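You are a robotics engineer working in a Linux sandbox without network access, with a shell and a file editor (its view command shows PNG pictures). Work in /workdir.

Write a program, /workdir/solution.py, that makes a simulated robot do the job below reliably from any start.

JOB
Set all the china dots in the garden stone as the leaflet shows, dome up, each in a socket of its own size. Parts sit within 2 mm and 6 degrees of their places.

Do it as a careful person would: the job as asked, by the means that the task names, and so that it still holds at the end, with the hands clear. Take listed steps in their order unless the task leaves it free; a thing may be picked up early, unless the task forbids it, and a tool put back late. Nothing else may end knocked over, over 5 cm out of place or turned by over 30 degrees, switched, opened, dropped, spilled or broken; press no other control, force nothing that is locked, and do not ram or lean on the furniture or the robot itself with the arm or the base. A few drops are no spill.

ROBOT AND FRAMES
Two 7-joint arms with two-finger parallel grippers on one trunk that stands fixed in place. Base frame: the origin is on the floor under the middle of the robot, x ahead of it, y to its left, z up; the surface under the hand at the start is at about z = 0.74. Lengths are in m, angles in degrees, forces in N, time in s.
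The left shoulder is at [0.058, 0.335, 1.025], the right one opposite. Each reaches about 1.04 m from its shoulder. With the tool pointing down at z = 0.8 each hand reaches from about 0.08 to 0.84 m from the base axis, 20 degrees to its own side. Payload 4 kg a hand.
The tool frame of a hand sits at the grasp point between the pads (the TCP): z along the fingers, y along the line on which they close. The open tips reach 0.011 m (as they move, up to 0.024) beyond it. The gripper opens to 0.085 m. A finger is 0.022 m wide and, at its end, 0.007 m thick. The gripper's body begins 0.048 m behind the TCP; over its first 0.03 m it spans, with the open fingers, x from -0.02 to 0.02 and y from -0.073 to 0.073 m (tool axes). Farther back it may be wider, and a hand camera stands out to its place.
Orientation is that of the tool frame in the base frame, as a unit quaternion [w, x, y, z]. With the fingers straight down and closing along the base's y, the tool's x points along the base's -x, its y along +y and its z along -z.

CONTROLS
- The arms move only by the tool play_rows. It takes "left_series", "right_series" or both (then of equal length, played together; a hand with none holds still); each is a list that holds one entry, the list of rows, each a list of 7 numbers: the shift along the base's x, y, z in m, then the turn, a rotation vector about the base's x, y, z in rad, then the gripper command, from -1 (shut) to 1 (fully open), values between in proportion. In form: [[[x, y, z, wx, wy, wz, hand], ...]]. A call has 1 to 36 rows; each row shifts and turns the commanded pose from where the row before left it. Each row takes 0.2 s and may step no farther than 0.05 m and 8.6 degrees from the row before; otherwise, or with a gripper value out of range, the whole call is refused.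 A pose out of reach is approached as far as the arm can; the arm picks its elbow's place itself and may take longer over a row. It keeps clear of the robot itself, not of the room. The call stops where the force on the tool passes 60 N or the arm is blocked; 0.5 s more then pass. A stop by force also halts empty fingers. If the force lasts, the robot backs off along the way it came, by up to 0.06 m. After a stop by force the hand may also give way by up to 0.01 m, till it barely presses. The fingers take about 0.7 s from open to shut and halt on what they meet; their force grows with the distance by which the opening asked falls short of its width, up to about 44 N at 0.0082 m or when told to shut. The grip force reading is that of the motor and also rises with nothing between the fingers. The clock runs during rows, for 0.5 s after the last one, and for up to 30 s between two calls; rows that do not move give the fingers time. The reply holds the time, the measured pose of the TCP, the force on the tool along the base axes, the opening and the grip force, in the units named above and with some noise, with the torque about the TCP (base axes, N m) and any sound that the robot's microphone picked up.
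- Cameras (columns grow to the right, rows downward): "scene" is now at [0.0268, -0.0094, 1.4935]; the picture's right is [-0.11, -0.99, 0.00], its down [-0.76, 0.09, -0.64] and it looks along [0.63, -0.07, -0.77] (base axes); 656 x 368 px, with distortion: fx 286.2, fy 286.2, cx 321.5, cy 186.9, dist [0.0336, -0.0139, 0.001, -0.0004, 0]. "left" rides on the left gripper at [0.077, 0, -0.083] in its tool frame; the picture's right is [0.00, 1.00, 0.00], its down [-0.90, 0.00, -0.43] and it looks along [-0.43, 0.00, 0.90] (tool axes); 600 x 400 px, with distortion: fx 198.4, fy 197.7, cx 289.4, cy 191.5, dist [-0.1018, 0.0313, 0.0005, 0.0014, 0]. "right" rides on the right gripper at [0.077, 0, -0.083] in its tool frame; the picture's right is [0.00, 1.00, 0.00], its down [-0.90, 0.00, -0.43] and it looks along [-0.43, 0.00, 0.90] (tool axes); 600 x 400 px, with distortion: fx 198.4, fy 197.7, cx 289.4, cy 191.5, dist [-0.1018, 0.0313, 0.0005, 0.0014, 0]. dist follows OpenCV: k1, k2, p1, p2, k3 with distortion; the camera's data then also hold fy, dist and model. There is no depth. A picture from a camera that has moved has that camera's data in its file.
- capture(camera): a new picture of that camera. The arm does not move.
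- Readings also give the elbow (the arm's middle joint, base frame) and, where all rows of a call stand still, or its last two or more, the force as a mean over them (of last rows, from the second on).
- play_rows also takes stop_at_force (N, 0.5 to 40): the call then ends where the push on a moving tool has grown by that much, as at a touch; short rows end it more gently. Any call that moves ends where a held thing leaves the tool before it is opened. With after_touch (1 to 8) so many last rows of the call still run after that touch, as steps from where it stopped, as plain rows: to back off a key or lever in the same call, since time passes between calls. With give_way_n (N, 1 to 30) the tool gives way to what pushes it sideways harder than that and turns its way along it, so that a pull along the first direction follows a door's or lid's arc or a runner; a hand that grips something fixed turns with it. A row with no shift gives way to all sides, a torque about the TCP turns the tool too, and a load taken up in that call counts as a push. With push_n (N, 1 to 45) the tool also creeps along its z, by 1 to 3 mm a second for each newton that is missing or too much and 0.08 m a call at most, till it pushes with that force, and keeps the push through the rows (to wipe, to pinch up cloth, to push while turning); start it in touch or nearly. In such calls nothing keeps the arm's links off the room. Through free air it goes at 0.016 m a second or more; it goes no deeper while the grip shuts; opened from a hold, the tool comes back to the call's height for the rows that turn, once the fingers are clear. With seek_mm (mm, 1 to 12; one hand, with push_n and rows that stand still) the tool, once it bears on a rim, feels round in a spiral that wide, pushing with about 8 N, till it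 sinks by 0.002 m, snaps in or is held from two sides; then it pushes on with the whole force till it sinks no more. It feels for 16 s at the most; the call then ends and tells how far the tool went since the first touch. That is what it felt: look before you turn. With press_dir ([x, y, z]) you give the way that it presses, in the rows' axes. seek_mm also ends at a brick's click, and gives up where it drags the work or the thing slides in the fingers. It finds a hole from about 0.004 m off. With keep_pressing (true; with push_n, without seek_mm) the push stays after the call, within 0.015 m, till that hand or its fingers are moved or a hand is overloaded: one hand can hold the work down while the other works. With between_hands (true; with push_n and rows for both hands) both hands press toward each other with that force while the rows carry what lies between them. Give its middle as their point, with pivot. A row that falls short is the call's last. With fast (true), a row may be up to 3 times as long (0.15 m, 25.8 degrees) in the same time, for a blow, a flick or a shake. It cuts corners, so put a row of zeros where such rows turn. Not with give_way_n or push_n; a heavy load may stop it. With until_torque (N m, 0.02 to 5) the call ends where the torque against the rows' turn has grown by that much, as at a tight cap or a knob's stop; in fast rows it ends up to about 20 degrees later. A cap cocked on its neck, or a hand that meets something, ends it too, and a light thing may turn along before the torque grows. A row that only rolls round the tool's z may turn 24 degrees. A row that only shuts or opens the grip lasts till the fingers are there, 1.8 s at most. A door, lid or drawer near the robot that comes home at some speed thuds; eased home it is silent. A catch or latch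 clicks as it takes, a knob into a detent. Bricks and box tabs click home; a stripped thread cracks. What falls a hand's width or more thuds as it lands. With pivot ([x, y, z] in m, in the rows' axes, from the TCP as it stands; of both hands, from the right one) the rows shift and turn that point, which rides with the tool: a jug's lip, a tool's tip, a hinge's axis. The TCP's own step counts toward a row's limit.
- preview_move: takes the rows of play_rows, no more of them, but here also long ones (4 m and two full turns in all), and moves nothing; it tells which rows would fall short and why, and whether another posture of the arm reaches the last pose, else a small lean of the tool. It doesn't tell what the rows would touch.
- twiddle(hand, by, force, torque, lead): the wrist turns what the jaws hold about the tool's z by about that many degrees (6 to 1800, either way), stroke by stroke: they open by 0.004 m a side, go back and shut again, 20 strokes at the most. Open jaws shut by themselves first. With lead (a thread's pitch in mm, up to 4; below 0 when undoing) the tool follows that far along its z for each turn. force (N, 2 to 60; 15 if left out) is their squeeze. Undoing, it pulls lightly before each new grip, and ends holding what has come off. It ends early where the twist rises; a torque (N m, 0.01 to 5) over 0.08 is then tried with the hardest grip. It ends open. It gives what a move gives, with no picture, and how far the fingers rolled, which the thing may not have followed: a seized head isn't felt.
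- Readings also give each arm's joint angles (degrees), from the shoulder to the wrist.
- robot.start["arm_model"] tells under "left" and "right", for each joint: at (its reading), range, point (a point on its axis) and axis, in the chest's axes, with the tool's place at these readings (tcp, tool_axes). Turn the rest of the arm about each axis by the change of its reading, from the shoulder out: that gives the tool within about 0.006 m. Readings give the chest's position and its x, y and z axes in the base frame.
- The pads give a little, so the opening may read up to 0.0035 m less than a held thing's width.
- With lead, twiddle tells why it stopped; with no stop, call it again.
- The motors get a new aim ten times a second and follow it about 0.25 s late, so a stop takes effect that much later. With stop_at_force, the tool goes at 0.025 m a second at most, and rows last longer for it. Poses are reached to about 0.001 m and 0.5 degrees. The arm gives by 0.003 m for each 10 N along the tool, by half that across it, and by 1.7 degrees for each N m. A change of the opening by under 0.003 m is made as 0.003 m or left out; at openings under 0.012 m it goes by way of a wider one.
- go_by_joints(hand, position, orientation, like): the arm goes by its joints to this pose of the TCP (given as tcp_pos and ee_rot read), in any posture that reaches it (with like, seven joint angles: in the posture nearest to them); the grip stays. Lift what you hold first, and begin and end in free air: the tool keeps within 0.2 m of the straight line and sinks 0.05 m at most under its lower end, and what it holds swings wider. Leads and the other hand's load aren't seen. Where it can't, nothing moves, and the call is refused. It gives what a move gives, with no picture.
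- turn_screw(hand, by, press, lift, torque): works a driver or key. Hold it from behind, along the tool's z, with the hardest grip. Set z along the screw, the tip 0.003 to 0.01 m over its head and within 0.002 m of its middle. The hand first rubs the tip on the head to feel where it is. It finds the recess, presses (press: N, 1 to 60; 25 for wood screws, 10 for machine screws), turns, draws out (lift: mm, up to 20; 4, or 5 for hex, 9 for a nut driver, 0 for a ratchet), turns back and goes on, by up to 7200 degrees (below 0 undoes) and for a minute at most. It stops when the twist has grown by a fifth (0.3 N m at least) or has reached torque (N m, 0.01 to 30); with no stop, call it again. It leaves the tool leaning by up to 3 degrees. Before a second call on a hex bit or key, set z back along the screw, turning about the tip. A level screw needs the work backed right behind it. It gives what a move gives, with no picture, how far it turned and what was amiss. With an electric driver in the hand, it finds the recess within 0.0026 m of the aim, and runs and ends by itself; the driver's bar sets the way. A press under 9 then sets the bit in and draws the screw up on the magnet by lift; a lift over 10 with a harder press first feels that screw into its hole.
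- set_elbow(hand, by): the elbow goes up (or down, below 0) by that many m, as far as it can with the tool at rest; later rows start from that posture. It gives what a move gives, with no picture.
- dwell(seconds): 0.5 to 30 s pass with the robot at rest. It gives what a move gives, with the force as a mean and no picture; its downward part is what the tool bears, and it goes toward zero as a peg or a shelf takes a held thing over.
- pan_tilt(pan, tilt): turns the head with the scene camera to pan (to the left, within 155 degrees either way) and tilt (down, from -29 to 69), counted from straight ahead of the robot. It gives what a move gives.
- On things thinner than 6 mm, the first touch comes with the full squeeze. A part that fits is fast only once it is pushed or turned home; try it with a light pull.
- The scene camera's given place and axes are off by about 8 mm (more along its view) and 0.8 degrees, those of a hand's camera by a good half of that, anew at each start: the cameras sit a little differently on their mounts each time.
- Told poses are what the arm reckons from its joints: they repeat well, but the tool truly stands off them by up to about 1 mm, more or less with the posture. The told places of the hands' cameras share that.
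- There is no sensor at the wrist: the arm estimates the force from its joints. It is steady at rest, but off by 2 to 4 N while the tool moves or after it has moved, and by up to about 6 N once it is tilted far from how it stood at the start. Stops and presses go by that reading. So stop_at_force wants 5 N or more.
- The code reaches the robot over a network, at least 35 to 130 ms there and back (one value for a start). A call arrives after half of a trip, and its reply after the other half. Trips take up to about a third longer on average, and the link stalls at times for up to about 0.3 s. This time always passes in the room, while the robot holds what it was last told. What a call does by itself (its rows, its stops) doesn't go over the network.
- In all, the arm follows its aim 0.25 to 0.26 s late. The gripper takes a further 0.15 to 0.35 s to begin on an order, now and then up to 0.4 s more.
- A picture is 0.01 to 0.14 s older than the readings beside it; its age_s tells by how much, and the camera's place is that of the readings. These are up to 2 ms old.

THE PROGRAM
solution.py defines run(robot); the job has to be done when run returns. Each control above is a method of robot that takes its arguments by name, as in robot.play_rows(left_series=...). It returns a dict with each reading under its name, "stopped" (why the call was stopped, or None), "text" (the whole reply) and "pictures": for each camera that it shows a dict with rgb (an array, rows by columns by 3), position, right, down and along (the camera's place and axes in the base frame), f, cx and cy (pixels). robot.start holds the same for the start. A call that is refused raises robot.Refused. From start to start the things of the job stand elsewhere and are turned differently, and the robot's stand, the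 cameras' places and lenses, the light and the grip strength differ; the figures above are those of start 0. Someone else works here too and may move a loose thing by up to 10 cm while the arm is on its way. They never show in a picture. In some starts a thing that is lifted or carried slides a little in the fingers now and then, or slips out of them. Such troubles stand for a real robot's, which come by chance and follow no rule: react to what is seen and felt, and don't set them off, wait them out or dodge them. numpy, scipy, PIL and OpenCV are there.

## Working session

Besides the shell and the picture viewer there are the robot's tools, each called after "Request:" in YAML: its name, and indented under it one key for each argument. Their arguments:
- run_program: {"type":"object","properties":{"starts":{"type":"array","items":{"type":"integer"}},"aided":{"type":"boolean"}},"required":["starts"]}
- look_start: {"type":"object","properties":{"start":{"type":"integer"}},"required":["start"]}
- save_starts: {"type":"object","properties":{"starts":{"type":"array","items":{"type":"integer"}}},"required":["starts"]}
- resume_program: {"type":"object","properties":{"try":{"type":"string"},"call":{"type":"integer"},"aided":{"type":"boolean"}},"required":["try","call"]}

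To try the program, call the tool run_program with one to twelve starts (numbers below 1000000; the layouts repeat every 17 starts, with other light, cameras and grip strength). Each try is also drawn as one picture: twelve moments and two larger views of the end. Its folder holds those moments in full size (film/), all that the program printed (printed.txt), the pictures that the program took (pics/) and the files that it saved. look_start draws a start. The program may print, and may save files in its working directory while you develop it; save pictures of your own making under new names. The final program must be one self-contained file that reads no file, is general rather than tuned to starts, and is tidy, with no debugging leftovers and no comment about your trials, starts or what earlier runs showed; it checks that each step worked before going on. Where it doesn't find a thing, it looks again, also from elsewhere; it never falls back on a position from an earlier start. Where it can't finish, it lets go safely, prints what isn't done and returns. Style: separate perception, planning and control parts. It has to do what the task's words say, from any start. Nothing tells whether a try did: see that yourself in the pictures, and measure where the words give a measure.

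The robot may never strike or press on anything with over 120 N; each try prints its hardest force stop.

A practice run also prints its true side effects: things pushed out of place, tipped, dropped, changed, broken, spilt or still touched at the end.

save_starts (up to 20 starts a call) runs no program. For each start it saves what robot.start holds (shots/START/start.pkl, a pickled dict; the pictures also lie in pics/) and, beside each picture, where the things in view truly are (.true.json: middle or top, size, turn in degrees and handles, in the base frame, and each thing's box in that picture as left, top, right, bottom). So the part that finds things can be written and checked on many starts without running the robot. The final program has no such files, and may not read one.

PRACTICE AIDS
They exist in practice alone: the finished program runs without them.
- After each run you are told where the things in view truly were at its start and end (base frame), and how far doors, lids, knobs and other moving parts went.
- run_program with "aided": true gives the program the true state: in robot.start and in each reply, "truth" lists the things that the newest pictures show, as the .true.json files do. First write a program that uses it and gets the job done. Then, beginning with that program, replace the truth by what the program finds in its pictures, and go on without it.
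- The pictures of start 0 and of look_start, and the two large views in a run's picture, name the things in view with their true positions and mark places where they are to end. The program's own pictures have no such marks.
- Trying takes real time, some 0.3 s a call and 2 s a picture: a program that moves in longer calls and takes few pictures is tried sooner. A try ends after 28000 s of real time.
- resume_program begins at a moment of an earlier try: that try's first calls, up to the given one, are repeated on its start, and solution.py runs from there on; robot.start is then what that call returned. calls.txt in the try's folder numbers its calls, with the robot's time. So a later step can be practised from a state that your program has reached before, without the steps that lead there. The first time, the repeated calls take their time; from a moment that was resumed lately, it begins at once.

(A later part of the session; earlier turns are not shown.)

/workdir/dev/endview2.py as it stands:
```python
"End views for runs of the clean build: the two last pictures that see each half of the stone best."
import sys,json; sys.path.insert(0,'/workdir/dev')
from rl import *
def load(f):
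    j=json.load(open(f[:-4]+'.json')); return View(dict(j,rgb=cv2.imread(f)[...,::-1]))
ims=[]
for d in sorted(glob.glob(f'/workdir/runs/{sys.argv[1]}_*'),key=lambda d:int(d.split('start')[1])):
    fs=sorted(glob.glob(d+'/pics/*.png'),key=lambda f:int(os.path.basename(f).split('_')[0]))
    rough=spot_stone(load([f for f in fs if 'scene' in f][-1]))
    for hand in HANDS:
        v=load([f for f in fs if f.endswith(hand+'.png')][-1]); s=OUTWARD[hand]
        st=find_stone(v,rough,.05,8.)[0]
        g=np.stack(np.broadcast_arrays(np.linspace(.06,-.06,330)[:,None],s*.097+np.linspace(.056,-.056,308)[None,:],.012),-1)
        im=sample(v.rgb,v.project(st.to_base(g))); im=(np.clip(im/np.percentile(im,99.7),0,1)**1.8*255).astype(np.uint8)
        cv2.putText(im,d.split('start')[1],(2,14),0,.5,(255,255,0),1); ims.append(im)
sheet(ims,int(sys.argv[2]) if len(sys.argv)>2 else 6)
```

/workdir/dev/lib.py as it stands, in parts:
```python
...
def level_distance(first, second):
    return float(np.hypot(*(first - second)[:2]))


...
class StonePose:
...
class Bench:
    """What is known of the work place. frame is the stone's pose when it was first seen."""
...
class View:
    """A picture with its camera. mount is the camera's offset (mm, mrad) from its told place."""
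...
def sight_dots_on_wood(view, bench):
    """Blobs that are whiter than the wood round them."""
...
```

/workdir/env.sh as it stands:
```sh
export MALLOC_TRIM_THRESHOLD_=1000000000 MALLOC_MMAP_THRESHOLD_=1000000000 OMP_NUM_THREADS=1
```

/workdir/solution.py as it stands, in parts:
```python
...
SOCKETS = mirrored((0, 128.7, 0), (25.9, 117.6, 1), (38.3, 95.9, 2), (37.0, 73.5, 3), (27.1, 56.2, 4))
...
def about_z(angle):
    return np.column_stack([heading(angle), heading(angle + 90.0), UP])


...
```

Request:
run_program:
  starts: [206,224,245,265,285,304,322,340,362,383]

```text
start 206: the program ran to its end; ended at 690 s after 411 calls; force stops 0; side effects: none; picture: runs/018_start206/film.png
truly, at the start (base frame, m): largest china dot middle [0.581, 0.225, 0.76], turned 26.0 degrees; largest china dot middle [0.685, -0.437, 0.76], turned 18.0 degrees; large china dot middle [0.406, 0.022, 0.751], turned -86.0 degrees; large china dot middle [0.717, -0.016, 0.76], turned -89.0 degrees; large china dot middle [0.726, -0.28, 0.76], turned -61.0 degrees; large china dot middle [0.381, -0.193, 0.751], turned -79.0 degrees; medium china dot middle [0.656, -0.239, 0.76], turned 158.0 degrees; medium china dot middle [0.405, -0.248, 0.751], turned 148.0 degrees; medium china dot middle [0.608, 0.155, 0.76], turned -161.0 degrees; medium china dot middle [0.635, 0.336, 0.76], turned -105.0 degrees; small china dot middle [0.649, -0.392, 0.76], turned -154.0 degrees; small china dot middle [0.726, -0.19, 0.76], turned -85.0 degrees; small china dot middle [0.483, 0.337, 0.76], turned 86.0 degrees; small china dot middle [0.405, -0.014, 0.751], turned 16.0 degrees; smallest china dot middle [0.543, -0.344, 0.759], turned -132.0 degrees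; smallest china dot middle [0.634, 0.197, 0.759], turned -141.0 degrees
truly, at the end (base frame, m): largest china dot middle [0.574, 0.088, 0.78], turned 16.0 degrees; largest china dot middle [0.573, -0.17, 0.78], turned 49.0 degrees; large china dot middle [0.547, 0.077, 0.78], turned -32.0 degrees; large china dot middle [0.6, 0.077, 0.78], turned -101.0 degrees; large china dot middle [0.546, -0.159, 0.78], turned -40.0 degrees; large china dot middle [0.598, -0.159, 0.78], turned -85.0 degrees; medium china dot middle [0.611, -0.137, 0.78], turned 63.0 degrees; medium china dot middle [0.534, -0.137, 0.78], turned 82.0 degrees; medium china dot middle [0.612, 0.055, 0.78], turned -55.0 degrees; medium china dot middle [0.535, 0.055, 0.78], turned -81.0 degrees; small china dot middle [0.536, -0.115, 0.78], turned 162.0 degrees; small china dot middle [0.61, -0.114, 0.78], turned -135.0 degrees; small china dot middle [0.536, 0.033, 0.78], turned 148.0 degrees; small china dot middle [0.61, 0.033, 0.78], turned 122.0 degrees; smallest china dot middle [0.6, -0.097, 0.779], turned -162.0 degrees; smallest china dot middle [0.546, 0.015, 0.779], turned -40.0 degrees
Setback: a dot is no longer where it was.
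All dots are set.

start 224: the program ran to its end; ended at 706 s after 444 calls; force stops 0; side effects: none; picture: runs/018_start224/film.png
truly, at the start (base frame, m): largest china dot middle [0.575, 0.161, 0.76], turned -148.0 degrees; largest china dot middle [0.555, -0.406, 0.76], turned -166.0 degrees; large china dot middle [0.479, 0.21, 0.76], turned 123.0 degrees; large china dot middle [0.666, 0.112, 0.76], turned -34.0 degrees; large china dot middle [0.585, -0.318, 0.76], turned -103.0 degrees; large china dot middle [0.294, -0.237, 0.751], turned 59.0 degrees; medium china dot middle [0.713, -0.154, 0.76], turned 69.0 degrees; medium china dot middle [0.452, -0.468, 0.76], turned 57.0 degrees; medium china dot middle [0.629, 0.124, 0.76], turned -90.0 degrees; medium china dot middle [0.643, 0.304, 0.76], turned -93.0 degrees; small china dot middle [0.686, -0.356, 0.76], turned -177.0 degrees; small china dot middle [0.706, -0.295, 0.76], turned 64.0 degrees; small china dot middle [0.511, 0.11, 0.76], turned -88.0 degrees; small china dot middle [0.502, 0.304, 0.76], turned -49.0 degrees; smallest china dot middle [0.515, -0.37, 0.759], turned -96.0 degrees; smallest china dot middle [0.571, 0.303, 0.759], turned 79.0 degrees
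truly, at the end (base frame, m): largest china dot middle [0.573, 0.039, 0.78], turned -155.0 degrees; largest china dot middle [0.573, -0.219, 0.78], turned -150.0 degrees; large china dot middle [0.547, 0.027, 0.78], turned 132.0 degrees; large china dot middle [0.6, 0.027, 0.78], turned -63.0 degrees; large china dot middle [0.548, -0.209, 0.78], turned -94.0 degrees; large china dot middle [0.599, -0.208, 0.78], turned 55.0 degrees; medium china dot middle [0.612, -0.187, 0.78], turned -27.0 degrees; medium china dot middle [0.535, -0.187, 0.78], turned 33.0 degrees; medium china dot middle [0.612, 0.005, 0.78], turned 14.0 degrees; medium china dot middle [0.535, 0.006, 0.78], turned -65.0 degrees; small china dot middle [0.536, -0.165, 0.78], turned 134.0 degrees; small china dot middle [0.61, -0.165, 0.78], turned 15.0 degrees; small china dot middle [0.61, -0.017, 0.78], turned -14.0 degrees; small china dot middle [0.536, -0.017, 0.78], turned 14.0 degrees; smallest china dot middle [0.601, -0.147, 0.779], turned -127.0 degrees; smallest china dot middle [0.601, -0.034, 0.779], turned 114.0 degrees
Setback: the fingers didn't close on the dot as they should.
Setback: a dot is no longer where it was.
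All dots are set.

start 245: the program ran to its end; ended at 674 s after 406 calls; force stops 0; side effects: none; picture: runs/018_start245/film.png
truly, at the start (base frame, m): largest china dot middle [0.621, 0.34, 0.76], turned -90.0 degrees; largest china dot middle [0.777, -0.323, 0.76], turned -173.0 degrees; large china dot middle [0.461, 0.028, 0.751], turned -167.0 degrees; large china dot middle [0.755, 0.186, 0.76], turned -99.0 degrees; large china dot middle [0.691, -0.358, 0.76], turned -55.0 degrees; large china dot middle [0.377, -0.15, 0.751], turned 88.0 degrees; medium china dot middle [0.662, -0.192, 0.76], turned 77.0 degrees; medium china dot middle [0.525, -0.318, 0.76], turned -173.0 degrees; medium china dot middle [0.736, 0.227, 0.76], turned 108.0 degrees; medium china dot middle [0.732, 0.325, 0.76], turned -179.0 degrees; small china dot middle [0.759, -0.247, 0.76], turned 129.0 degrees; small china dot middle [0.775, 0.045, 0.76], turned 54.0 degrees; small china dot middle [0.409, 0.344, 0.751], turned -114.0 degrees; small china dot middle [0.441, -0.111, 0.751], turned -8.0 degrees; smallest china dot middle [0.51, -0.385, 0.759], turned 76.0 degrees; smallest china dot middle [0.621, 0.282, 0.759], turned 18.0 degrees
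truly, at the end (base frame, m): largest china dot middle [0.624, 0.138, 0.78], turned -105.0 degrees; largest china dot middle [0.623, -0.12, 0.78], turned -148.0 degrees; large china dot middle [0.649, 0.126, 0.78], turned -153.0 degrees; large china dot middle [0.597, 0.126, 0.78], turned -108.0 degrees; large china dot middle [0.597, -0.109, 0.78], turned -31.0 degrees; large china dot middle [0.649, -0.109, 0.78], turned 79.0 degrees; medium china dot middle [0.661, -0.087, 0.78], turned -24.0 degrees; medium china dot middle [0.585, -0.087, 0.78], turned 150.0 degrees; medium china dot middle [0.661, 0.105, 0.78], turned -179.0 degrees; medium china dot middle [0.585, 0.105, 0.78], turned -156.0 degrees; small china dot middle [0.586, -0.065, 0.78], turned 73.0 degrees; small china dot middle [0.66, 0.083, 0.78], turned 144.0 degrees; small china dot middle [0.586, 0.082, 0.78], turned -40.0 degrees; small china dot middle [0.66, -0.065, 0.78], turned -94.0 degrees; smallest china dot middle [0.651, -0.047, 0.779], turned 48.0 degrees; smallest china dot middle [0.596, 0.066, 0.779], turned 107.0 degrees
All dots are set.

start 265: the program ran to its end; ended at 751 s after 451 calls; force stops 0; side effects: none; picture: runs/018_start265/film.png
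truly, at the start (base frame, m): largest china dot middle [0.715, 0.237, 0.76], turned -38.0 degrees; largest china dot middle [0.749, -0.284, 0.76], turned -8.0 degrees; large china dot middle [0.529, 0.26, 0.76], turned -72.0 degrees; large china dot middle [0.77, 0.165, 0.76], turned 74.0 degrees; large china dot middle [0.635, -0.392, 0.76], turned -85.0 degrees; large china dot middle [0.521, -0.41, 0.76], turned -16.0 degrees; medium china dot middle [0.658, -0.243, 0.76], turned 102.0 degrees; medium china dot middle [0.452, -0.082, 0.751], turned 24.0 degrees; medium china dot middle [0.713, 0.168, 0.76], turned -66.0 degrees; medium china dot middle [0.67, 0.196, 0.76], turned -22.0 degrees; small china dot middle [0.74, -0.334, 0.76], turned 51.0 degrees; small china dot middle [0.769, -0.233, 0.76], turned -73.0 degrees; small china dot middle [0.445, -0.01, 0.751], turned -136.0 degrees; small china dot middle [0.404, 0.08, 0.751], turned 4.0 degrees; smallest china dot middle [0.438, -0.387, 0.75], turned -95.0 degrees; smallest china dot middle [0.734, 0.274, 0.759], turned 168.0 degrees
truly, at the end (base frame, m): largest china dot middle [0.623, 0.088, 0.78], turned -52.0 degrees; largest china dot middle [0.623, -0.17, 0.78], turned 9.0 degrees; large china dot middle [0.596, 0.077, 0.78], turned -68.0 degrees; large china dot middle [0.648, 0.077, 0.78], turned 54.0 degrees; large china dot middle [0.649, -0.159, 0.78], turned -55.0 degrees; large china dot middle [0.597, -0.159, 0.78], turned 0.0 degrees; medium china dot middle [0.585, -0.137, 0.78], turned 68.0 degrees; medium china dot middle [0.662, -0.137, 0.78], turned -105.0 degrees; medium china dot middle [0.661, 0.055, 0.78], turned 37.0 degrees; medium china dot middle [0.584, 0.055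, 0.78], turned 17.0 degrees; small china dot middle [0.586, -0.115, 0.78], turned 4.0 degrees; small china dot middle [0.66, -0.115, 0.78], turned -121.0 degrees; small china dot middle [0.66, 0.033, 0.78], turned -45.0 degrees; small china dot middle [0.586, 0.033, 0.78], turned 109.0 degrees; smallest china dot middle [0.65, -0.097, 0.779], turned -135.0 degrees; smallest china dot middle [0.596, 0.016, 0.779], turned -107.0 degrees
Setback: a dot isn't seen well.
Setback: a dot is no longer where it was.
All dots are set.

start 285: the program ran to its end; ended at 657 s after 404 calls; force stops 0; side effects: none; picture: runs/018_start285/film.png
truly, at the start (base frame, m): largest china dot middle [0.708, 0.318, 0.76], turned 5.0 degrees; largest china dot middle [0.557, -0.241, 0.76], turned 166.0 degrees; large china dot middle [0.493, 0.349, 0.76], turned 65.0 degrees; large china dot middle [0.722, 0.228, 0.76], turned -20.0 degrees; large china dot middle [0.612, -0.37, 0.76], turned 123.0 degrees; large china dot middle [0.472, -0.298, 0.76], turned -122.0 degrees; medium china dot middle [0.704, -0.16, 0.76], turned -125.0 degrees; medium china dot middle [0.48, -0.353, 0.76], turned -150.0 degrees; medium china dot middle [0.66, 0.212, 0.76], turned -177.0 degrees; medium china dot middle [0.693, 0.398, 0.76], turned -49.0 degrees; small china dot middle [0.555, -0.342, 0.76], turned -163.0 degrees; small china dot middle [0.711, -0.096, 0.76], turned 56.0 degrees; small china dot middle [0.455, 0.406, 0.76], turned 0.0 degrees; small china dot middle [0.47, 0.199, 0.76], turned -169.0 degrees; smallest china dot middle [0.394, -0.119, 0.75], turned 58.0 degrees; smallest china dot middle [0.554, 0.336, 0.759], turned 136.0 degrees
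truly, at the end (base frame, m): largest china dot middle [0.573, 0.138, 0.78], turned -19.0 degrees; largest china dot middle [0.573, -0.12, 0.78], turned 173.0 degrees; large china dot middle [0.547, 0.127, 0.78], turned 55.0 degrees; large china dot middle [0.599, 0.127, 0.78], turned -57.0 degrees; large china dot middle [0.548, -0.109, 0.78], turned 142.0 degrees; large china dot middle [0.6, -0.109, 0.78], turned -99.0 degrees; medium china dot middle [0.612, -0.087, 0.78], turned 139.0 degrees; medium china dot middle [0.535, -0.087, 0.78], turned 176.0 degrees; medium china dot middle [0.611, 0.105, 0.78], turned -78.0 degrees; medium china dot middle [0.535, 0.105, 0.78], turned -31.0 degrees; small china dot middle [0.536, -0.065, 0.78], turned 142.0 degrees; small china dot middle [0.611, -0.064, 0.78], turned -3.0 degrees; small china dot middle [0.536, 0.083, 0.78], turned 57.0 degrees; small china dot middle [0.611, 0.083, 0.78], turned -96.0 degrees; smallest china dot middle [0.546, -0.047, 0.779], turned -75.0 degrees; smallest china dot middle [0.6, 0.066, 0.779], turned 170.0 degrees
All dots are set.

start 304: the program ran to its end; ended at 756 s after 443 calls; force stops 0; side effects: none; picture: runs/018_start304/film.png
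truly, at the start (base frame, m): largest china dot middle [0.754, 0.214, 0.76], turned -95.0 degrees; largest china dot middle [0.704, -0.444, 0.76], turned -128.0 degrees; large china dot middle [0.551, 0.238, 0.76], turned 134.0 degrees; large china dot middle [0.715, 0.103, 0.76], turned 28.0 degrees; large china dot middle [0.751, -0.451, 0.76], turned -173.0 degrees; large china dot middle [0.579, -0.319, 0.76], turned 116.0 degrees; medium china dot middle [0.755, -0.296, 0.76], turned 74.0 degrees; medium china dot middle [0.579, -0.383, 0.76], turned 165.0 degrees; medium china dot middle [0.764, 0.065, 0.76], turned -79.0 degrees; medium china dot middle [0.707, 0.195, 0.76], turned -86.0 degrees; small china dot middle [0.622, -0.361, 0.76], turned 81.0 degrees; small china dot middle [0.771, -0.102, 0.76], turned -11.0 degrees; small china dot middle [0.415, 0.071, 0.751], turned 142.0 degrees; small china dot middle [0.541, 0.326, 0.747], turned 171.0 degrees; smallest china dot middle [0.442, -0.216, 0.75], turned 94.0 degrees; smallest china dot middle [0.753, 0.134, 0.759], turned -101.0 degrees
truly, at the end (base frame, m): largest china dot middle [0.623, 0.038, 0.78], turned -112.0 degrees; largest china dot middle [0.623, -0.22, 0.78], turned -101.0 degrees; large china dot middle [0.596, 0.027, 0.78], turned 135.0 degrees; large china dot middle [0.648, 0.027, 0.78], turned 0.0 degrees; large china dot middle [0.597, -0.209, 0.78], turned -145.0 degrees; large china dot middle [0.649, -0.209, 0.78], turned 139.0 degrees; medium china dot middle [0.662, -0.187, 0.78], turned 5.0 degrees; medium china dot middle [0.584, -0.187, 0.78], turned 136.0 degrees; medium china dot middle [0.661, 0.005, 0.78], turned -92.0 degrees; medium china dot middle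 [0.584, 0.006, 0.78], turned -51.0 degrees; small china dot middle [0.586, -0.165, 0.78], turned 32.0 degrees; small china dot middle [0.661, -0.164, 0.78], turned -83.0 degrees; small china dot middle [0.659, -0.017, 0.78], turned -127.0 degrees; small china dot middle [0.585, -0.017, 0.78], turned -137.0 degrees; smallest china dot middle [0.596, -0.147, 0.779], turned -23.0 degrees; smallest china dot middle [0.596, -0.035, 0.779], turned -3.0 degrees
All dots are set.

start 322: the program ran to its end; ended at 680 s after 410 calls; force stops 0; side effects: none; picture: runs/018_start322/film.png
truly, at the start (base frame, m): largest china dot middle [0.706, 0.344, 0.76], turned -161.0 degrees; largest china dot middle [0.74, -0.215, 0.76], turned -155.0 degrees; large china dot middle [0.558, 0.241, 0.76], turned -94.0 degrees; large china dot middle [0.621, 0.224, 0.76], turned -90.0 degrees; large china dot middle [0.654, -0.268, 0.76], turned -84.0 degrees; large china dot middle [0.425, -0.071, 0.751], turned 130.0 degrees; medium china dot middle [0.636, -0.195, 0.76], turned 147.0 degrees; medium china dot middle [0.531, -0.37, 0.76], turned 83.0 degrees; medium china dot middle [0.722, 0.226, 0.76], turned -116.0 degrees; medium china dot middle [0.643, 0.388, 0.76], turned -79.0 degrees; small china dot middle [0.681, -0.219, 0.76], turned -10.0 degrees; small china dot middle [0.755, -0.134, 0.76], turned 14.0 degrees; small china dot middle [0.429, 0.13, 0.751], turned -113.0 degrees; small china dot middle [0.55, 0.386, 0.76], turned 103.0 degrees; smallest china dot middle [0.581, -0.381, 0.759], turned -40.0 degrees; smallest china dot middle [0.777, 0.359, 0.759], turned -171.0 degrees
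truly, at the end (base frame, m): largest china dot middle [0.623, 0.138, 0.78], turned 179.0 degrees; largest china dot middle [0.623, -0.12, 0.78], turned -143.0 degrees; large china dot middle [0.597, 0.127, 0.78], turned -95.0 degrees; large china dot middle [0.649, 0.127, 0.78], turned -108.0 degrees; large china dot middle [0.597, -0.109, 0.78], turned -73.0 degrees; large china dot middle [0.649, -0.109, 0.78], turned 126.0 degrees; medium china dot middle [0.662, -0.087, 0.78], turned 46.0 degrees; medium china dot middle [0.585, -0.087, 0.78], turned 58.0 degrees; medium china dot middle [0.662, 0.105, 0.78], turned -23.0 degrees; medium china dot middle [0.584, 0.105, 0.78], turned -57.0 degrees; small china dot middle [0.586, -0.064, 0.78], turned -73.0 degrees; small china dot middle [0.661, -0.065, 0.78], turned -57.0 degrees; small china dot middle [0.66, 0.083, 0.78], turned -27.0 degrees; small china dot middle [0.586, 0.083, 0.78], turned 152.0 degrees; smallest china dot middle [0.65, -0.047, 0.779], turned -64.0 degrees; smallest china dot middle [0.596, 0.065, 0.779], turned -90.0 degrees
All dots are set.

start 340: the program ran to its end; ended at 955 s after 531 calls; force stops 0; side effects: none; picture: runs/018_start340/film.png
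truly, at the start (base frame, m): largest china dot middle [0.825, 0.231, 0.76], turned 19.0 degrees; largest china dot middle [0.64, -0.515, 0.751], turned 5.0 degrees; large china dot middle [0.632, 0.305, 0.76], turned -92.0 degrees; large china dot middle [0.816, -0.097, 0.76], turned 8.0 degrees; large china dot middle [0.724, -0.52, 0.75], turned -8.0 degrees; large china dot middle [0.615, -0.384, 0.76], turned -91.0 degrees; medium china dot middle [0.754, -0.299, 0.76], turned -101.0 degrees; medium china dot middle [0.584, -0.501, 0.751], turned 76.0 degrees; medium china dot middle [0.729, 0.124, 0.76], turned -90.0 degrees; medium china dot middle [0.704, 0.332, 0.749], turned -176.0 degrees; small china dot middle [0.738, -0.461, 0.76], turned -113.0 degrees; small china dot middle [0.671, -0.306, 0.76], turned -90.0 degrees; small china dot middle [0.576, 0.18, 0.76], turned -105.0 degrees; small china dot middle [0.487, -0.023, 0.751], turned 161.0 degrees; smallest china dot middle [0.579, -0.285, 0.759], turned 29.0 degrees; smallest china dot middle [0.769, 0.194, 0.759], turned -136.0 degrees
truly, at the end (base frame, m): largest china dot middle [0.673, 0.038, 0.78], turned 16.0 degrees; largest china dot middle [0.673, -0.22, 0.78], turned 93.0 degrees; large china dot middle [0.647, 0.027, 0.78], turned -106.0 degrees; large china dot middle [0.699, 0.026, 0.78], turned 5.0 degrees; large china dot middle [0.699, -0.209, 0.78], turned 78.0 degrees; large china dot middle [0.647, -0.209, 0.78], turned -79.0 degrees; medium china dot middle [0.711, -0.187, 0.78], turned -171.0 degrees; medium china dot middle [0.635, -0.188, 0.78], turned 94.0 degrees; medium china dot middle [0.711, 0.005, 0.78], turned -90.0 degrees; medium china dot middle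 [0.634, 0.005, 0.78], turned -102.0 degrees; small china dot middle [0.636, -0.164, 0.78], turned -146.0 degrees; small china dot middle [0.71, -0.165, 0.78], turned -138.0 degrees; small china dot middle [0.635, -0.017, 0.78], turned -34.0 degrees; small china dot middle [0.71, -0.018, 0.78], turned -78.0 degrees; smallest china dot middle [0.646, -0.147, 0.779], turned -68.0 degrees; smallest china dot middle [0.7, -0.035, 0.779], turned -175.0 degrees
Setback: the fingers didn't close on the dot as they should.
Setback: a dot is no longer where it was.
Setback: a dot is no longer where it was.
All dots are set.

start 362: the program ran to its end; ended at 828 s after 486 calls; force stops 0; side effects: none; picture: runs/018_start362/film.png
truly, at the start (base frame, m): largest china dot middle [0.689, 0.432, 0.76], turned -93.0 degrees; largest china dot middle [0.755, -0.252, 0.76], turned -85.0 degrees; large china dot middle [0.557, 0.368, 0.76], turned 71.0 degrees; large china dot middle [0.76, 0.195, 0.76], turned 107.0 degrees; large china dot middle [0.66, -0.28, 0.76], turned -127.0 degrees; large china dot middle [0.527, -0.209, 0.76], turned -137.0 degrees; medium china dot middle [0.778, 0.008, 0.76], turned 151.0 degrees; medium china dot middle [0.569, -0.355, 0.749], turned 1.0 degrees; medium china dot middle [0.679, 0.274, 0.76], turned -90.0 degrees; medium china dot middle [0.738, 0.282, 0.76], turned -47.0 degrees; small china dot middle [0.612, -0.294, 0.76], turned -24.0 degrees; small china dot middle [0.77, -0.045, 0.76], turned 22.0 degrees; small china dot middle [0.48, 0.354, 0.747], turned -99.0 degrees; small china dot middle [0.573, 0.424, 0.76], turned 72.0 degrees; smallest china dot middle [0.459, -0.22, 0.75], turned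 -116.0 degrees; smallest china dot middle [0.738, 0.316, 0.759], turned -71.0 degrees
truly, at the end (base frame, m): largest china dot middle [0.623, 0.188, 0.78], turned -121.0 degrees; largest china dot middle [0.623, -0.07, 0.78], turned -67.0 degrees; large china dot middle [0.597, 0.176, 0.78], turned 56.0 degrees; large china dot middle [0.649, 0.176, 0.78], turned 78.0 degrees; large china dot middle [0.598, -0.059, 0.78], turned -115.0 degrees; large china dot middle [0.65, -0.059, 0.78], turned -112.0 degrees; medium china dot middle [0.661, -0.037, 0.78], turned -167.0 degrees; medium china dot middle [0.585, -0.037, 0.78], turned -152.0 degrees; medium china dot middle [0.662, 0.155, 0.78], turned 4.0 degrees; medium china dot middle [0.585, 0.155, 0.78], turned -31.0 degrees; small china dot middle [0.586, -0.015, 0.78], turned -78.0 degrees; small china dot middle [0.661, -0.014, 0.78], turned -67.0 degrees; small china dot middle [0.66, 0.132, 0.78], turned 118.0 degrees; small china dot middle [0.586, 0.132, 0.78], turned 117.0 degrees; smallest china dot middle [0.596, 0.003, 0.779], turned 126.0 degrees; smallest china dot middle [0.596, 0.115, 0.779], turned 13.0 degrees
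Setback: the fingers didn't close on the dot as they should.
Setback: a dot is no longer where it was.
All dots are set.

start 383: the program ran to its end; ended at 794 s after 471 calls; force stops 0; side effects: none; picture: runs/018_start383/film.png
truly, at the start (base frame, m): largest china dot middle [0.617, 0.385, 0.76], turned -13.0 degrees; largest china dot middle [0.654, -0.264, 0.76], turned 48.0 degrees; large china dot middle [0.504, 0.299, 0.76], turned 110.0 degrees; large china dot middle [0.622, 0.209, 0.76], turned -90.0 degrees; large china dot middle [0.657, -0.375, 0.76], turned -122.0 degrees; large china dot middle [0.476, -0.202, 0.75], turned 89.0 degrees; medium china dot middle [0.729, -0.184, 0.76], turned 154.0 degrees; medium china dot middle [0.55, -0.413, 0.748], turned 175.0 degrees; medium china dot middle [0.763, 0.17, 0.76], turned 113.0 degrees; medium china dot middle [0.634, 0.247, 0.76], turned 31.0 degrees; small china dot middle [0.746, -0.31, 0.76], turned -116.0 degrees; small china dot middle [0.674, -0.188, 0.76], turned 44.0 degrees; small china dot middle [0.446, 0.35, 0.751], turned -174.0 degrees; small china dot middle [0.455, 0.284, 0.751], turned -155.0 degrees; smallest china dot middle [0.528, -0.272, 0.759], turned 160.0 degrees; smallest china dot middle [0.712, 0.342, 0.759], turned 36.0 degrees
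truly, at the end (base frame, m): largest china dot middle [0.623, 0.138, 0.78], turned -33.0 degrees; largest china dot middle [0.622, -0.121, 0.78], turned 58.0 degrees; large china dot middle [0.597, 0.126, 0.78], turned 109.0 degrees; large china dot middle [0.649, 0.126, 0.78], turned -122.0 degrees; large china dot middle [0.596, -0.109, 0.78], turned -100.0 degrees; large china dot middle [0.649, -0.109, 0.78], turned 154.0 degrees; medium china dot middle [0.661, -0.087, 0.78], turned 59.0 degrees; medium china dot middle [0.584, -0.087, 0.78], turned -31.0 degrees; medium china dot middle [0.662, 0.105, 0.78], turned -150.0 degrees; medium china dot middle [0.585, 0.105, 0.78], turned 67.0 degrees; small china dot middle [0.586, -0.065, 0.78], turned -166.0 degrees; small china dot middle [0.66, -0.065, 0.78], turned -15.0 degrees; small china dot middle [0.586, 0.082, 0.78], turned -107.0 degrees; small china dot middle [0.661, 0.082, 0.78], turned -91.0 degrees; smallest china dot middle [0.596, -0.047, 0.779], turned 78.0 degrees; smallest china dot middle [0.65, 0.065, 0.779], turned 56.0 degrees
Setback: the fingers didn't close on the dot as they should.
Setback: a dot is no longer where it was.
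All dots are set.
```

```bash
cd /workdir && . ./env.sh && cat > /tmp/m.py <<'E'
import sys; sys.path.insert(0,'/workdir')
from solution import *
from scipy.optimize import least_squares
T={206:"574 88 573 -170 547 77 600 77 546 -159 598 -159 611 -137 534 -137 612 55 535 55 536 -115 610 -114 536 33 610 33 600 -97 546 15",
224:"573 39 573 -219 547 27 600 27 548 -209 599 -208 612 -187 535 -187 612 5 535 6 536 -165 610 -165 610 -17 536 -17 601 -147 601 -34",
245:"624 138 623 -120 649 126 597 126 597 -109 649 -109 661 -87 585 -87 661 105 585 105 586 -65 660 83 586 82 660 -65 651 -47 596 66",
265:"623 88 623 -170 596 77 648 77 649 -159 597 -159 585 -137 662 -137 661 55 584 55 586 -115 660 -115 660 33 586 33 650 -97 596 16",
285:"573 138 573 -120 547 127 599 127 548 -109 600 -109 612 -87 535 -87 611 105 535 105 536 -65 611 -64 536 83 611 83 546 -47 600 66",
304:"623 38 623 -220 596 27 648 27 597 -209 649 -209 662 -187 584 -187 661 5 584 6 586 -165 661 -164 659 -17 585 -17 596 -147 596 -35",
322:"623 138 623 -120 597 127 649 127 597 -109 649 -109 662 -87 585 -87 662 105 584 105 586 -64 661 -65 660 83 586 83 650 -47 596 65",
340:"673 38 673 -220 647 27 699 26 699 -209 647 -209 711 -187 635 -188 711 5 634 5 636 -164 710 -165 635 -17 710 -18 646 -147 700 -35",
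362:"623 188 623 -70 597 176 649 176 598 -59 650 -59 661 -37 585 -37 662 155 585 155 586 -15 661 -14 660 132 586 132 596 3 596 115",
383:"623 138 622 -121 597 126 649 126 596 -109 649 -109 661 -87 584 -87 662 105 585 105 586 -65 660 -65 586 82 661 82 596 -47 650 65"}
sizes=[0]*2+[1]*4+[2]*4+[3]*4+[4]*2
for k,t in T.items():
    P=np.array(t.split(),float).reshape(-1,2)
    def res(x,idx=False):
        S=SOCKETS[:,:2]*1e3@about_z(x[2])[:2,:2].T+x[:2]
        j=[min((i for i in range(18) if SOCKETS[i,2]==s),key=lambda i:np.linalg.norm(S[i]-p)) for p,s in zip(P,sizes)]
        return j if idx else (S[j]-P).ravel()
    x=least_squares(res,[*P[:2].mean(0),0]).x
    print(k,'worst miss %.1f mm'%np.linalg.norm(res(x).reshape(-1,2),axis=1).max(),'distinct sockets',len(set(res(x,True))),'stone yaw %.1f'%x[2])
E
python3 /tmp/m.py; python3 dev/endview2.py 018 5; cmp runs/018_start206/solution.py solution.py && echo same file; grep -il "thud\|left the tool" runs/018*/calls.txt; head -c 600 runs/018_start224/calls.txt
```

```text
206 worst miss 0.9 mm distinct sockets 16 stone yaw -0.2
224 worst miss 1.1 mm distinct sockets 16 stone yaw -0.0
245 worst miss 0.9 mm distinct sockets 16 stone yaw -0.0
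265 worst miss 0.9 mm distinct sockets 16 stone yaw 0.1
285 worst miss 0.9 mm distinct sockets 16 stone yaw 0.1
304 worst miss 1.1 mm distinct sockets 16 stone yaw 0.2
322 worst miss 1.0 mm distinct sockets 16 stone yaw 0.0
340 worst miss 1.1 mm distinct sockets 16 stone yaw 0.0
362 worst miss 0.9 mm distinct sockets 16 stone yaw 0.1
383 worst miss 1.1 mm distinct sockets 16 stone yaw -0.2
same file
1 2.2 s go_by_joints
2 4.4 s go_by_joints
3 8.9 s play_rows
4 8.9 s capture
5 10.8 s play_rows
6 10.8 s capture
7 13.1 s play_rows
8 13.1 s capture
9 16.4 s play_rows
10 16.5 s capture
11 20.0 s play_rows
12 20.0 s capture
13 25.0 s play_rows
14 25.0 s capture
15 27.7 s play_rows
16 27.7 s capture
17 29.9 s play_rows
18 29.9 s capture
19 31.9 s play_rows
20 31.9 s capture
21 34.6 s play_rows
22 34.7 s capture
23 47.4 s play_rows
24 48.5 s go_by_joints
25 50.8 s play_rows
26 50.9 s capture
27 52.6 s play_rows
28 52.6 s capture
29 54.8 s play_rows
30 54.8 s capture
31 58.0 s play_rows
32 58.0 s 
```

View /tmp/a.png

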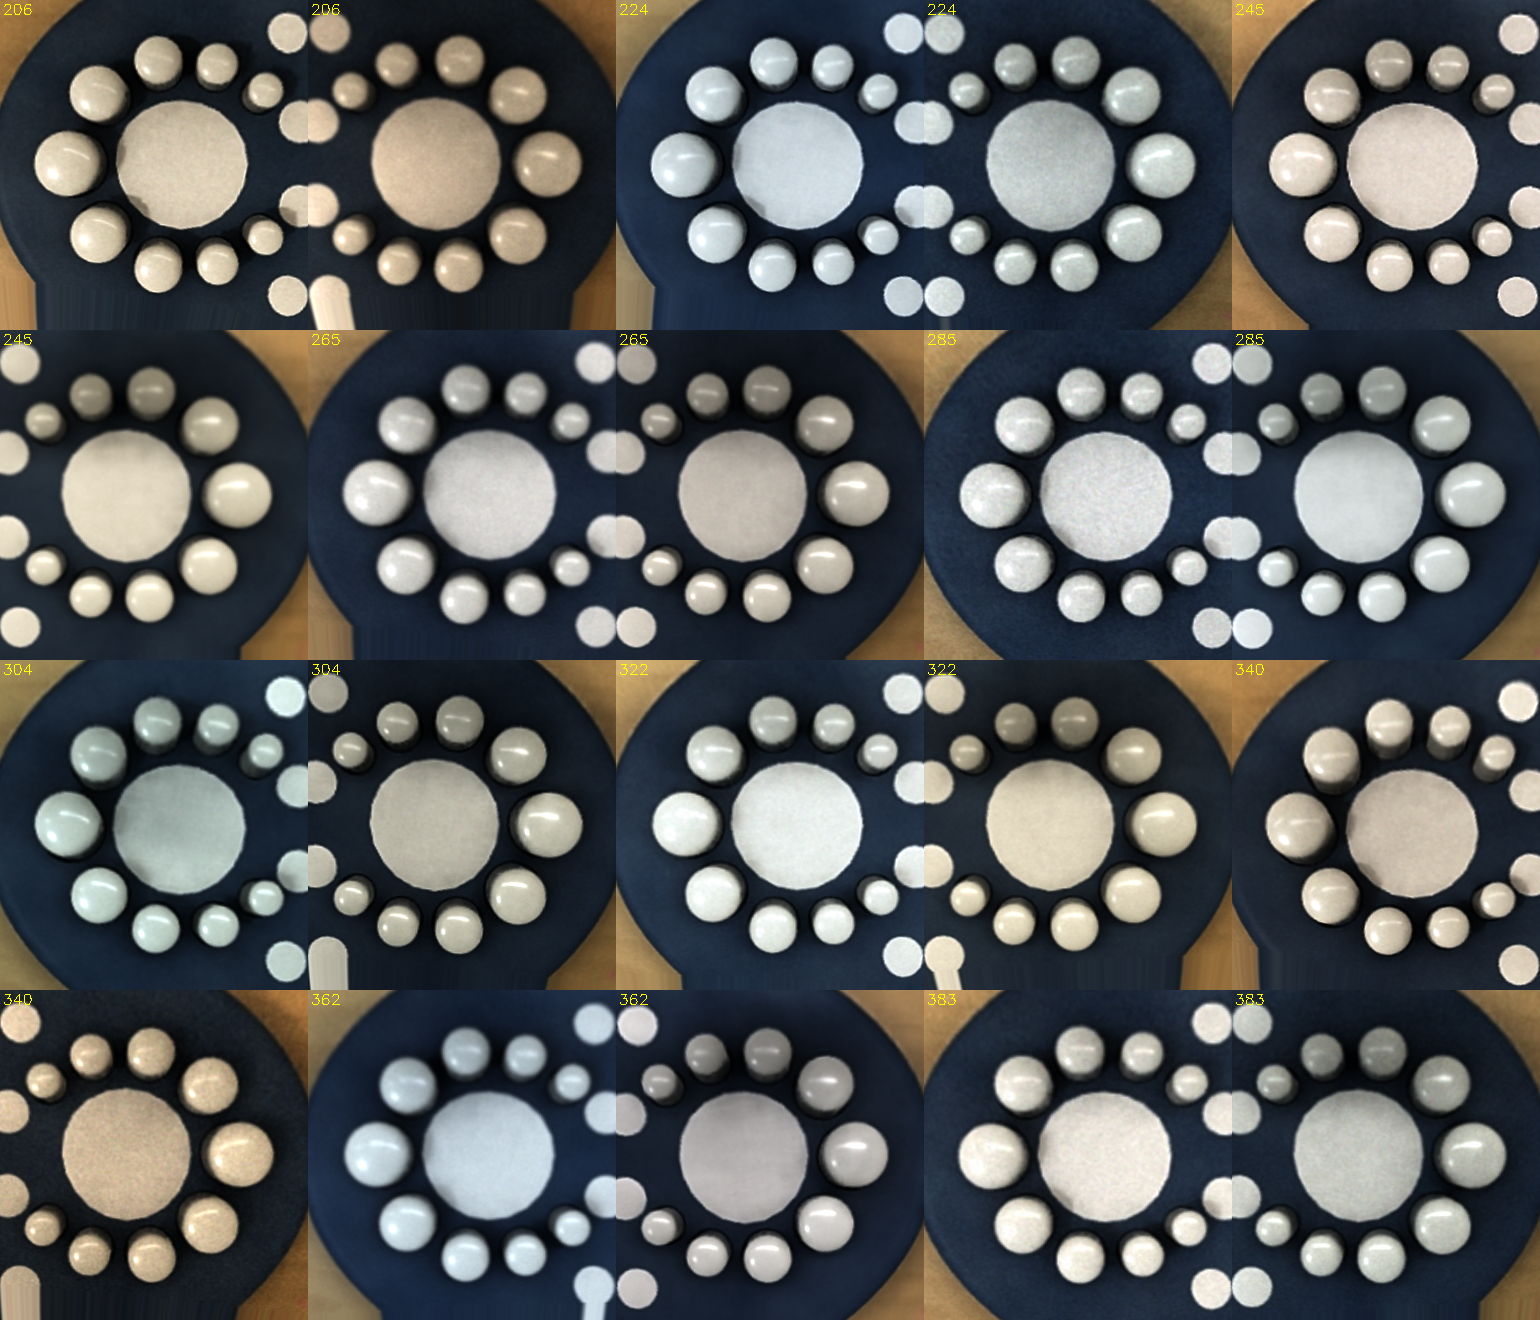

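View /workdir/runs/018_start340/film.png

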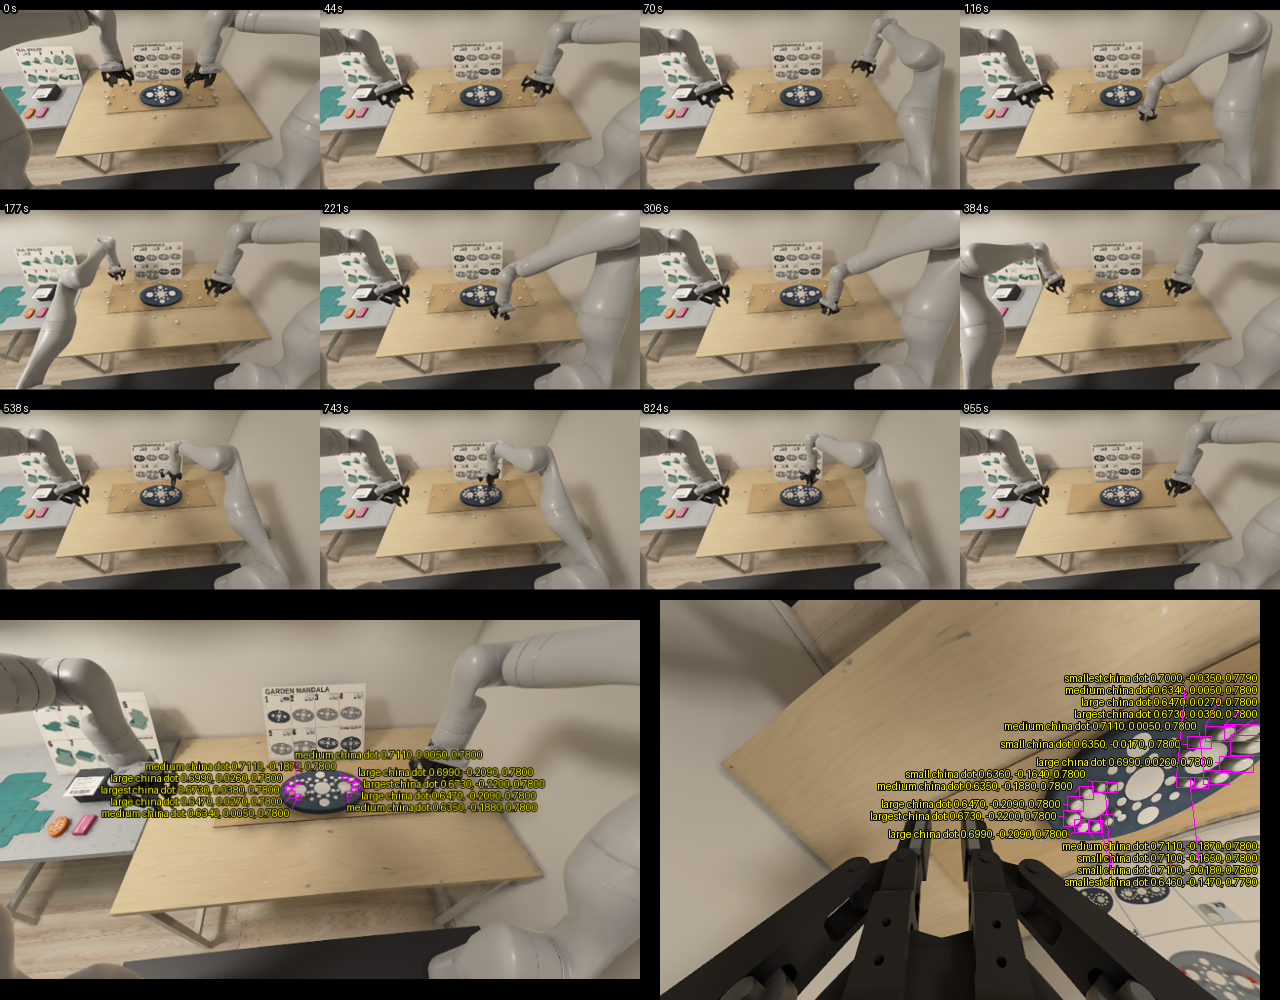

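```bash
cd /workdir && . ./env.sh && cat > /tmp/v.py <<'E'
import sys,json; sys.path.insert(0,'/workdir/dev')
from rl import *
d='/workdir/runs/018_start340'
def load(f):
    j=json.load(open(f[:-4]+'.json')); return View(dict(j,rgb=cv2.imread(f)[...,::-1]))
st=StonePose(np.array([.673,-.091,.777]),0.); b=Bench(st,st)
C=[]
for f in sorted(glob.glob(d+'/pics/*.png'),key=lambda f:int(os.path.basename(f).split('_')[0])):
    if 'scene' in f: continue
    n=int(os.path.basename(f).split('_')[0]); v=load(f)
    if n==0: continue
    for s in sight_dots_on_wood(v,b):
        if s.slant>.9 or s.radius<.005: continue
        c=min(C,key=lambda c:level_distance(c[0],s.place),default=None)
        if c is not None and level_distance(c[0],s.place)<.017: c[1].append(n)
        else: C.append((s.place,[n],s.radius))
for p,ns,r in C:
    if len(ns)>2: print(np.round(p[:2]*1e3),round(r*1e3,1),ns[0],ns[-1],len(ns))
E
python3 /tmp/v.py; cat runs/018_start340/printed.txt
```

```text
[486. -24.] 7.0 17 470 10
[573. 177.] 6.1 17 406 9
[714. 120.] 10.6 17 152 5
[765. 189.] 5.5 19 556 11
[630. 300.] 10.3 21 242 6
[693. 277.] 6.8 21 490 8
[698. 324.] 9.1 21 347 7
[818. 228.] 12.0 21 102 3
[ 573. -285.] 7.7 32 534 22
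[ 664. -307.] 8.7 32 448 17
[ 608. -383.] 11.4 47 202 8
[ 748. -300.] 9.3 47 448 5
[ 816. -337.] 7.2 47 515 4
[ 580. -497.] 8.8 50 305 10
[ 634. -510.] 12.4 50 305 5
[ 714. -516.] 10.7 50 186 6
[ 734. -459.] 7.7 50 428 8
[ 450. -232.] 12.0 78 223 3
[ 504. -158.] 17.2 90 264 3
[733. 129.] 8.7 100 385 4
[ 552. -227.] 14.3 124 264 3
[ 387. -161.] 5.8 137 164 5
Setback: the fingers didn't close on the dot as they should.
Setback: a dot is no longer where it was.
Setback: a dot is no longer where it was.
All dots are set.
```

```bash
cd /workdir && . ./env.sh && cat > /tmp/v2.py <<'E'
import sys,json; sys.path.insert(0,'/workdir/dev')
from rl import *
d='/workdir/runs/018_start340'
def load(f):
    j=json.load(open(f[:-4]+'.json')); return View(dict(j,rgb=cv2.imread(f)[...,::-1]))
st=StonePose(np.array([.673,-.091,.777]),0.); b=Bench(st,st)
fs=[f for f in sorted(glob.glob(d+'/pics/*.png'),key=lambda f:int(os.path.basename(f).split('_')[0])) if 'scene' not in f and not os.path.basename(f).startswith('000')]
calls=[l.split() for l in open(d+'/calls.txt')]; caps=[i for i,c in enumerate(calls) if c[-1]=='capture']
print(len(fs),len(caps))
# steep looks whose middle shows no dot
for f,i in zip(fs,caps):
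    v=load(f); prev=[c[-1][:4] for c in calls[i-3:i]]
    if 'prev' in prev and .89<v.origin[2]<.95:
        S=[s for s in sight_dots_on_wood(v,b) if s.slant<.35]
        if not S: print(os.path.basename(f),calls[i][:2],np.round(v.origin*1e3),prev,[c[-1][:4] for c in calls[i+1:i+4]])
E
python3 /tmp/v2.py
```

```text
141 141
510_right.png ['460', '824.3'] [651. -92. 943.] ['go_b', 'prev', 'play'] ['prev', 'play', 'capt']
```

```bash
cd /workdir && . ./env.sh && cat >> /tmp/v2.py <<'E'
pos={i:(load(f).origin,os.path.basename(f).split('_')[0]) for f,i in zip(fs,caps)}
out=''
for i,c in enumerate(calls[44:],44):
    k={'play_rows':'.','preview_move':'?','go_by_joints':'J'}.get(c[-1])
    out+=k or f'[{pos[i][1]}:{pos[i][0][0]*1e3:.0f},{pos[i][0][1]*1e3:.0f}]'
import re
print(re.sub(r'(\])(\.*J?\?+\.+\[)',r'\1\n\2',out)[:3800])
E
python3 /tmp/v2.py | awk '{printf "%s ",$0} NR%2==0{print ""}'
```

```text
141 141 510_right.png ['460', '824.3'] [651. -92. 943.] ['go_b', 'prev', 'play'] ['prev', 'play', 'capt'] 
?.[059:640,-513].[062:643,-437] ?.....[071:396,-182] 
...?.[078:454,-232].[081:550,-312] ?.....[090:453,-207] 
....J?.[100:824,230].[102:732,219] ?.....[111:579,31].[113:580,31]....[119:580,31] 
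.J?.[124:434,-172].[126:357,-183]?....?..[137:435,-171].[139:644,-242].[141:642,-471].[143:433,-470].[146:433,-190].J.[150:616,71].[152:643,289].[155:433,289].[157:433,9] .J?.[162:383,-160].[164:310,-184] 
?.....[173:601,-195].[175:602,-194]....[180:601,-195] ?.[184:724,-518].[186:728,-442] 
?.....[194:396,-183] ...?.[200:615,-384].[202:552,-340] 
?.....[210:577,-179].[212:577,-179]....[218:577,-179] ?.[221:454,-233].[223:487,-260] 
?.....[231:493,-48] ....J?.[240:632,305].[242:563,269] 
?.....[249:571,10].[251:571,9]....[257:571,10] .J?.[262:514,-172].[264:440,-166] 
?.....[272:624,-204].[274:625,-205]....[279:625,-204] ?.[282:817,-100].[285:716,-112] 
?.....[292:599,18].[294:599,18]....[299:599,18] ?.[303:584,-501].[305:533,-444] 
?.....[312:585,-137].[314:585,-138]....[320:586,-138] ?.[323:755,-301].[325:687,-258] 
?.....[332:728,-110].[335:729,-109]....[340:730,-109] .J?.[345:704,329].[347:700,372] 
?.....[355:511,120] ....J?.[363:513,248].[365:437,236] 
?.....[373:590,-59].[375:589,-59]....[380:589,-58] ?.[383:727,125].[385:755,59] 
?.....[393:738,-60].[395:738,-60].....[401:736,-58] ?.[404:576,180].[406:497,168] 
?.....[414:620,-95].[416:619,-95]....[421:619,-96] .J?.[426:738,-462].[428:683,-404] 
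?.....[436:620,-87].[438:622,-87]....[443:621,-87] ?.[446:673,-306].[448:601,-269] 
?.....[455:690,-89].[457:691,-88]....[463:690,-88] .J?.[468:486,-22].[470:422,-17] 
?.....[477:737,-76].[479:738,-76]....[485:738,-76] ?.[488:696,281].[490:627,241] 
?.....[497:683,-107].[499:683,-106]....[504:683,-107] .J?.[510:651,-92] 
?.[513:825,-336].[515:732,-311] ?.....[522:652,-65].[524:651,-67]....[529:650,-66] 
?.[532:580,-286].[534:504,-259] ?.....[542:682,-77].[544:683,-77]....[549:683,-76] 
.J?.[554:769,194].[556:809,143] ?.....[563:700,-100].[566:700,-99]....[571:700,-100].[573:611,32].[575:709,-18].[577:630,1].J.[581:673,-181].J 
```

View /workdir/runs/018_start340/pics/510_right.png

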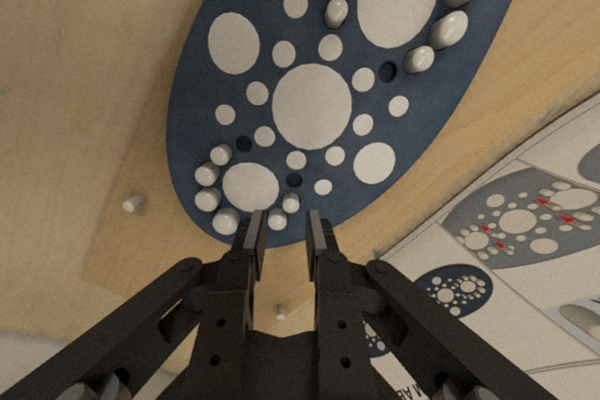

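```bash
cd /workdir && cmp solution.py runs/018_start383/solution.py && sed -n 1,20p solution.py && grep -n "^# [A-Z]" solution.py | grep -E "Model|Perception|Planning|Control|The job" ; grep -n "print(" solution.py
```

```text
"""Set the china dots in the garden stone, dome up, in the leaflet's order (largest first).

The head's camera finds the stone, and each hand's camera is set by the stone's painted discs.
A dot is measured from close above, stood up first if it lies, taken by its shank, and let down
into its socket by feel. Each step is checked; after a setback the job goes on from a fresh look.

Parts of this file: model, perception, planning, control, and the job that uses them.
Lengths are in m, angles in degrees, places in the robot's base frame unless said otherwise.
"""
from copy import copy
from dataclasses import dataclass, field, replace
from functools import cached_property, lru_cache
from itertools import islice, product

import cv2
import numpy as np
from scipy.spatial.transform import Rotation

# ======================================================================================
# Model: the kit, the work place and the robot's hands
20:# Model: the kit, the work place and the robot's hands
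319:# Perception
982:# Planning
1347:# Control
1481:# The job
1815:            print(f"Setback: {setback}.")
1935:        print(f"Not done: no dot is set in {len(empty)} sockets ({names})." if names else "All dots are set.")
```

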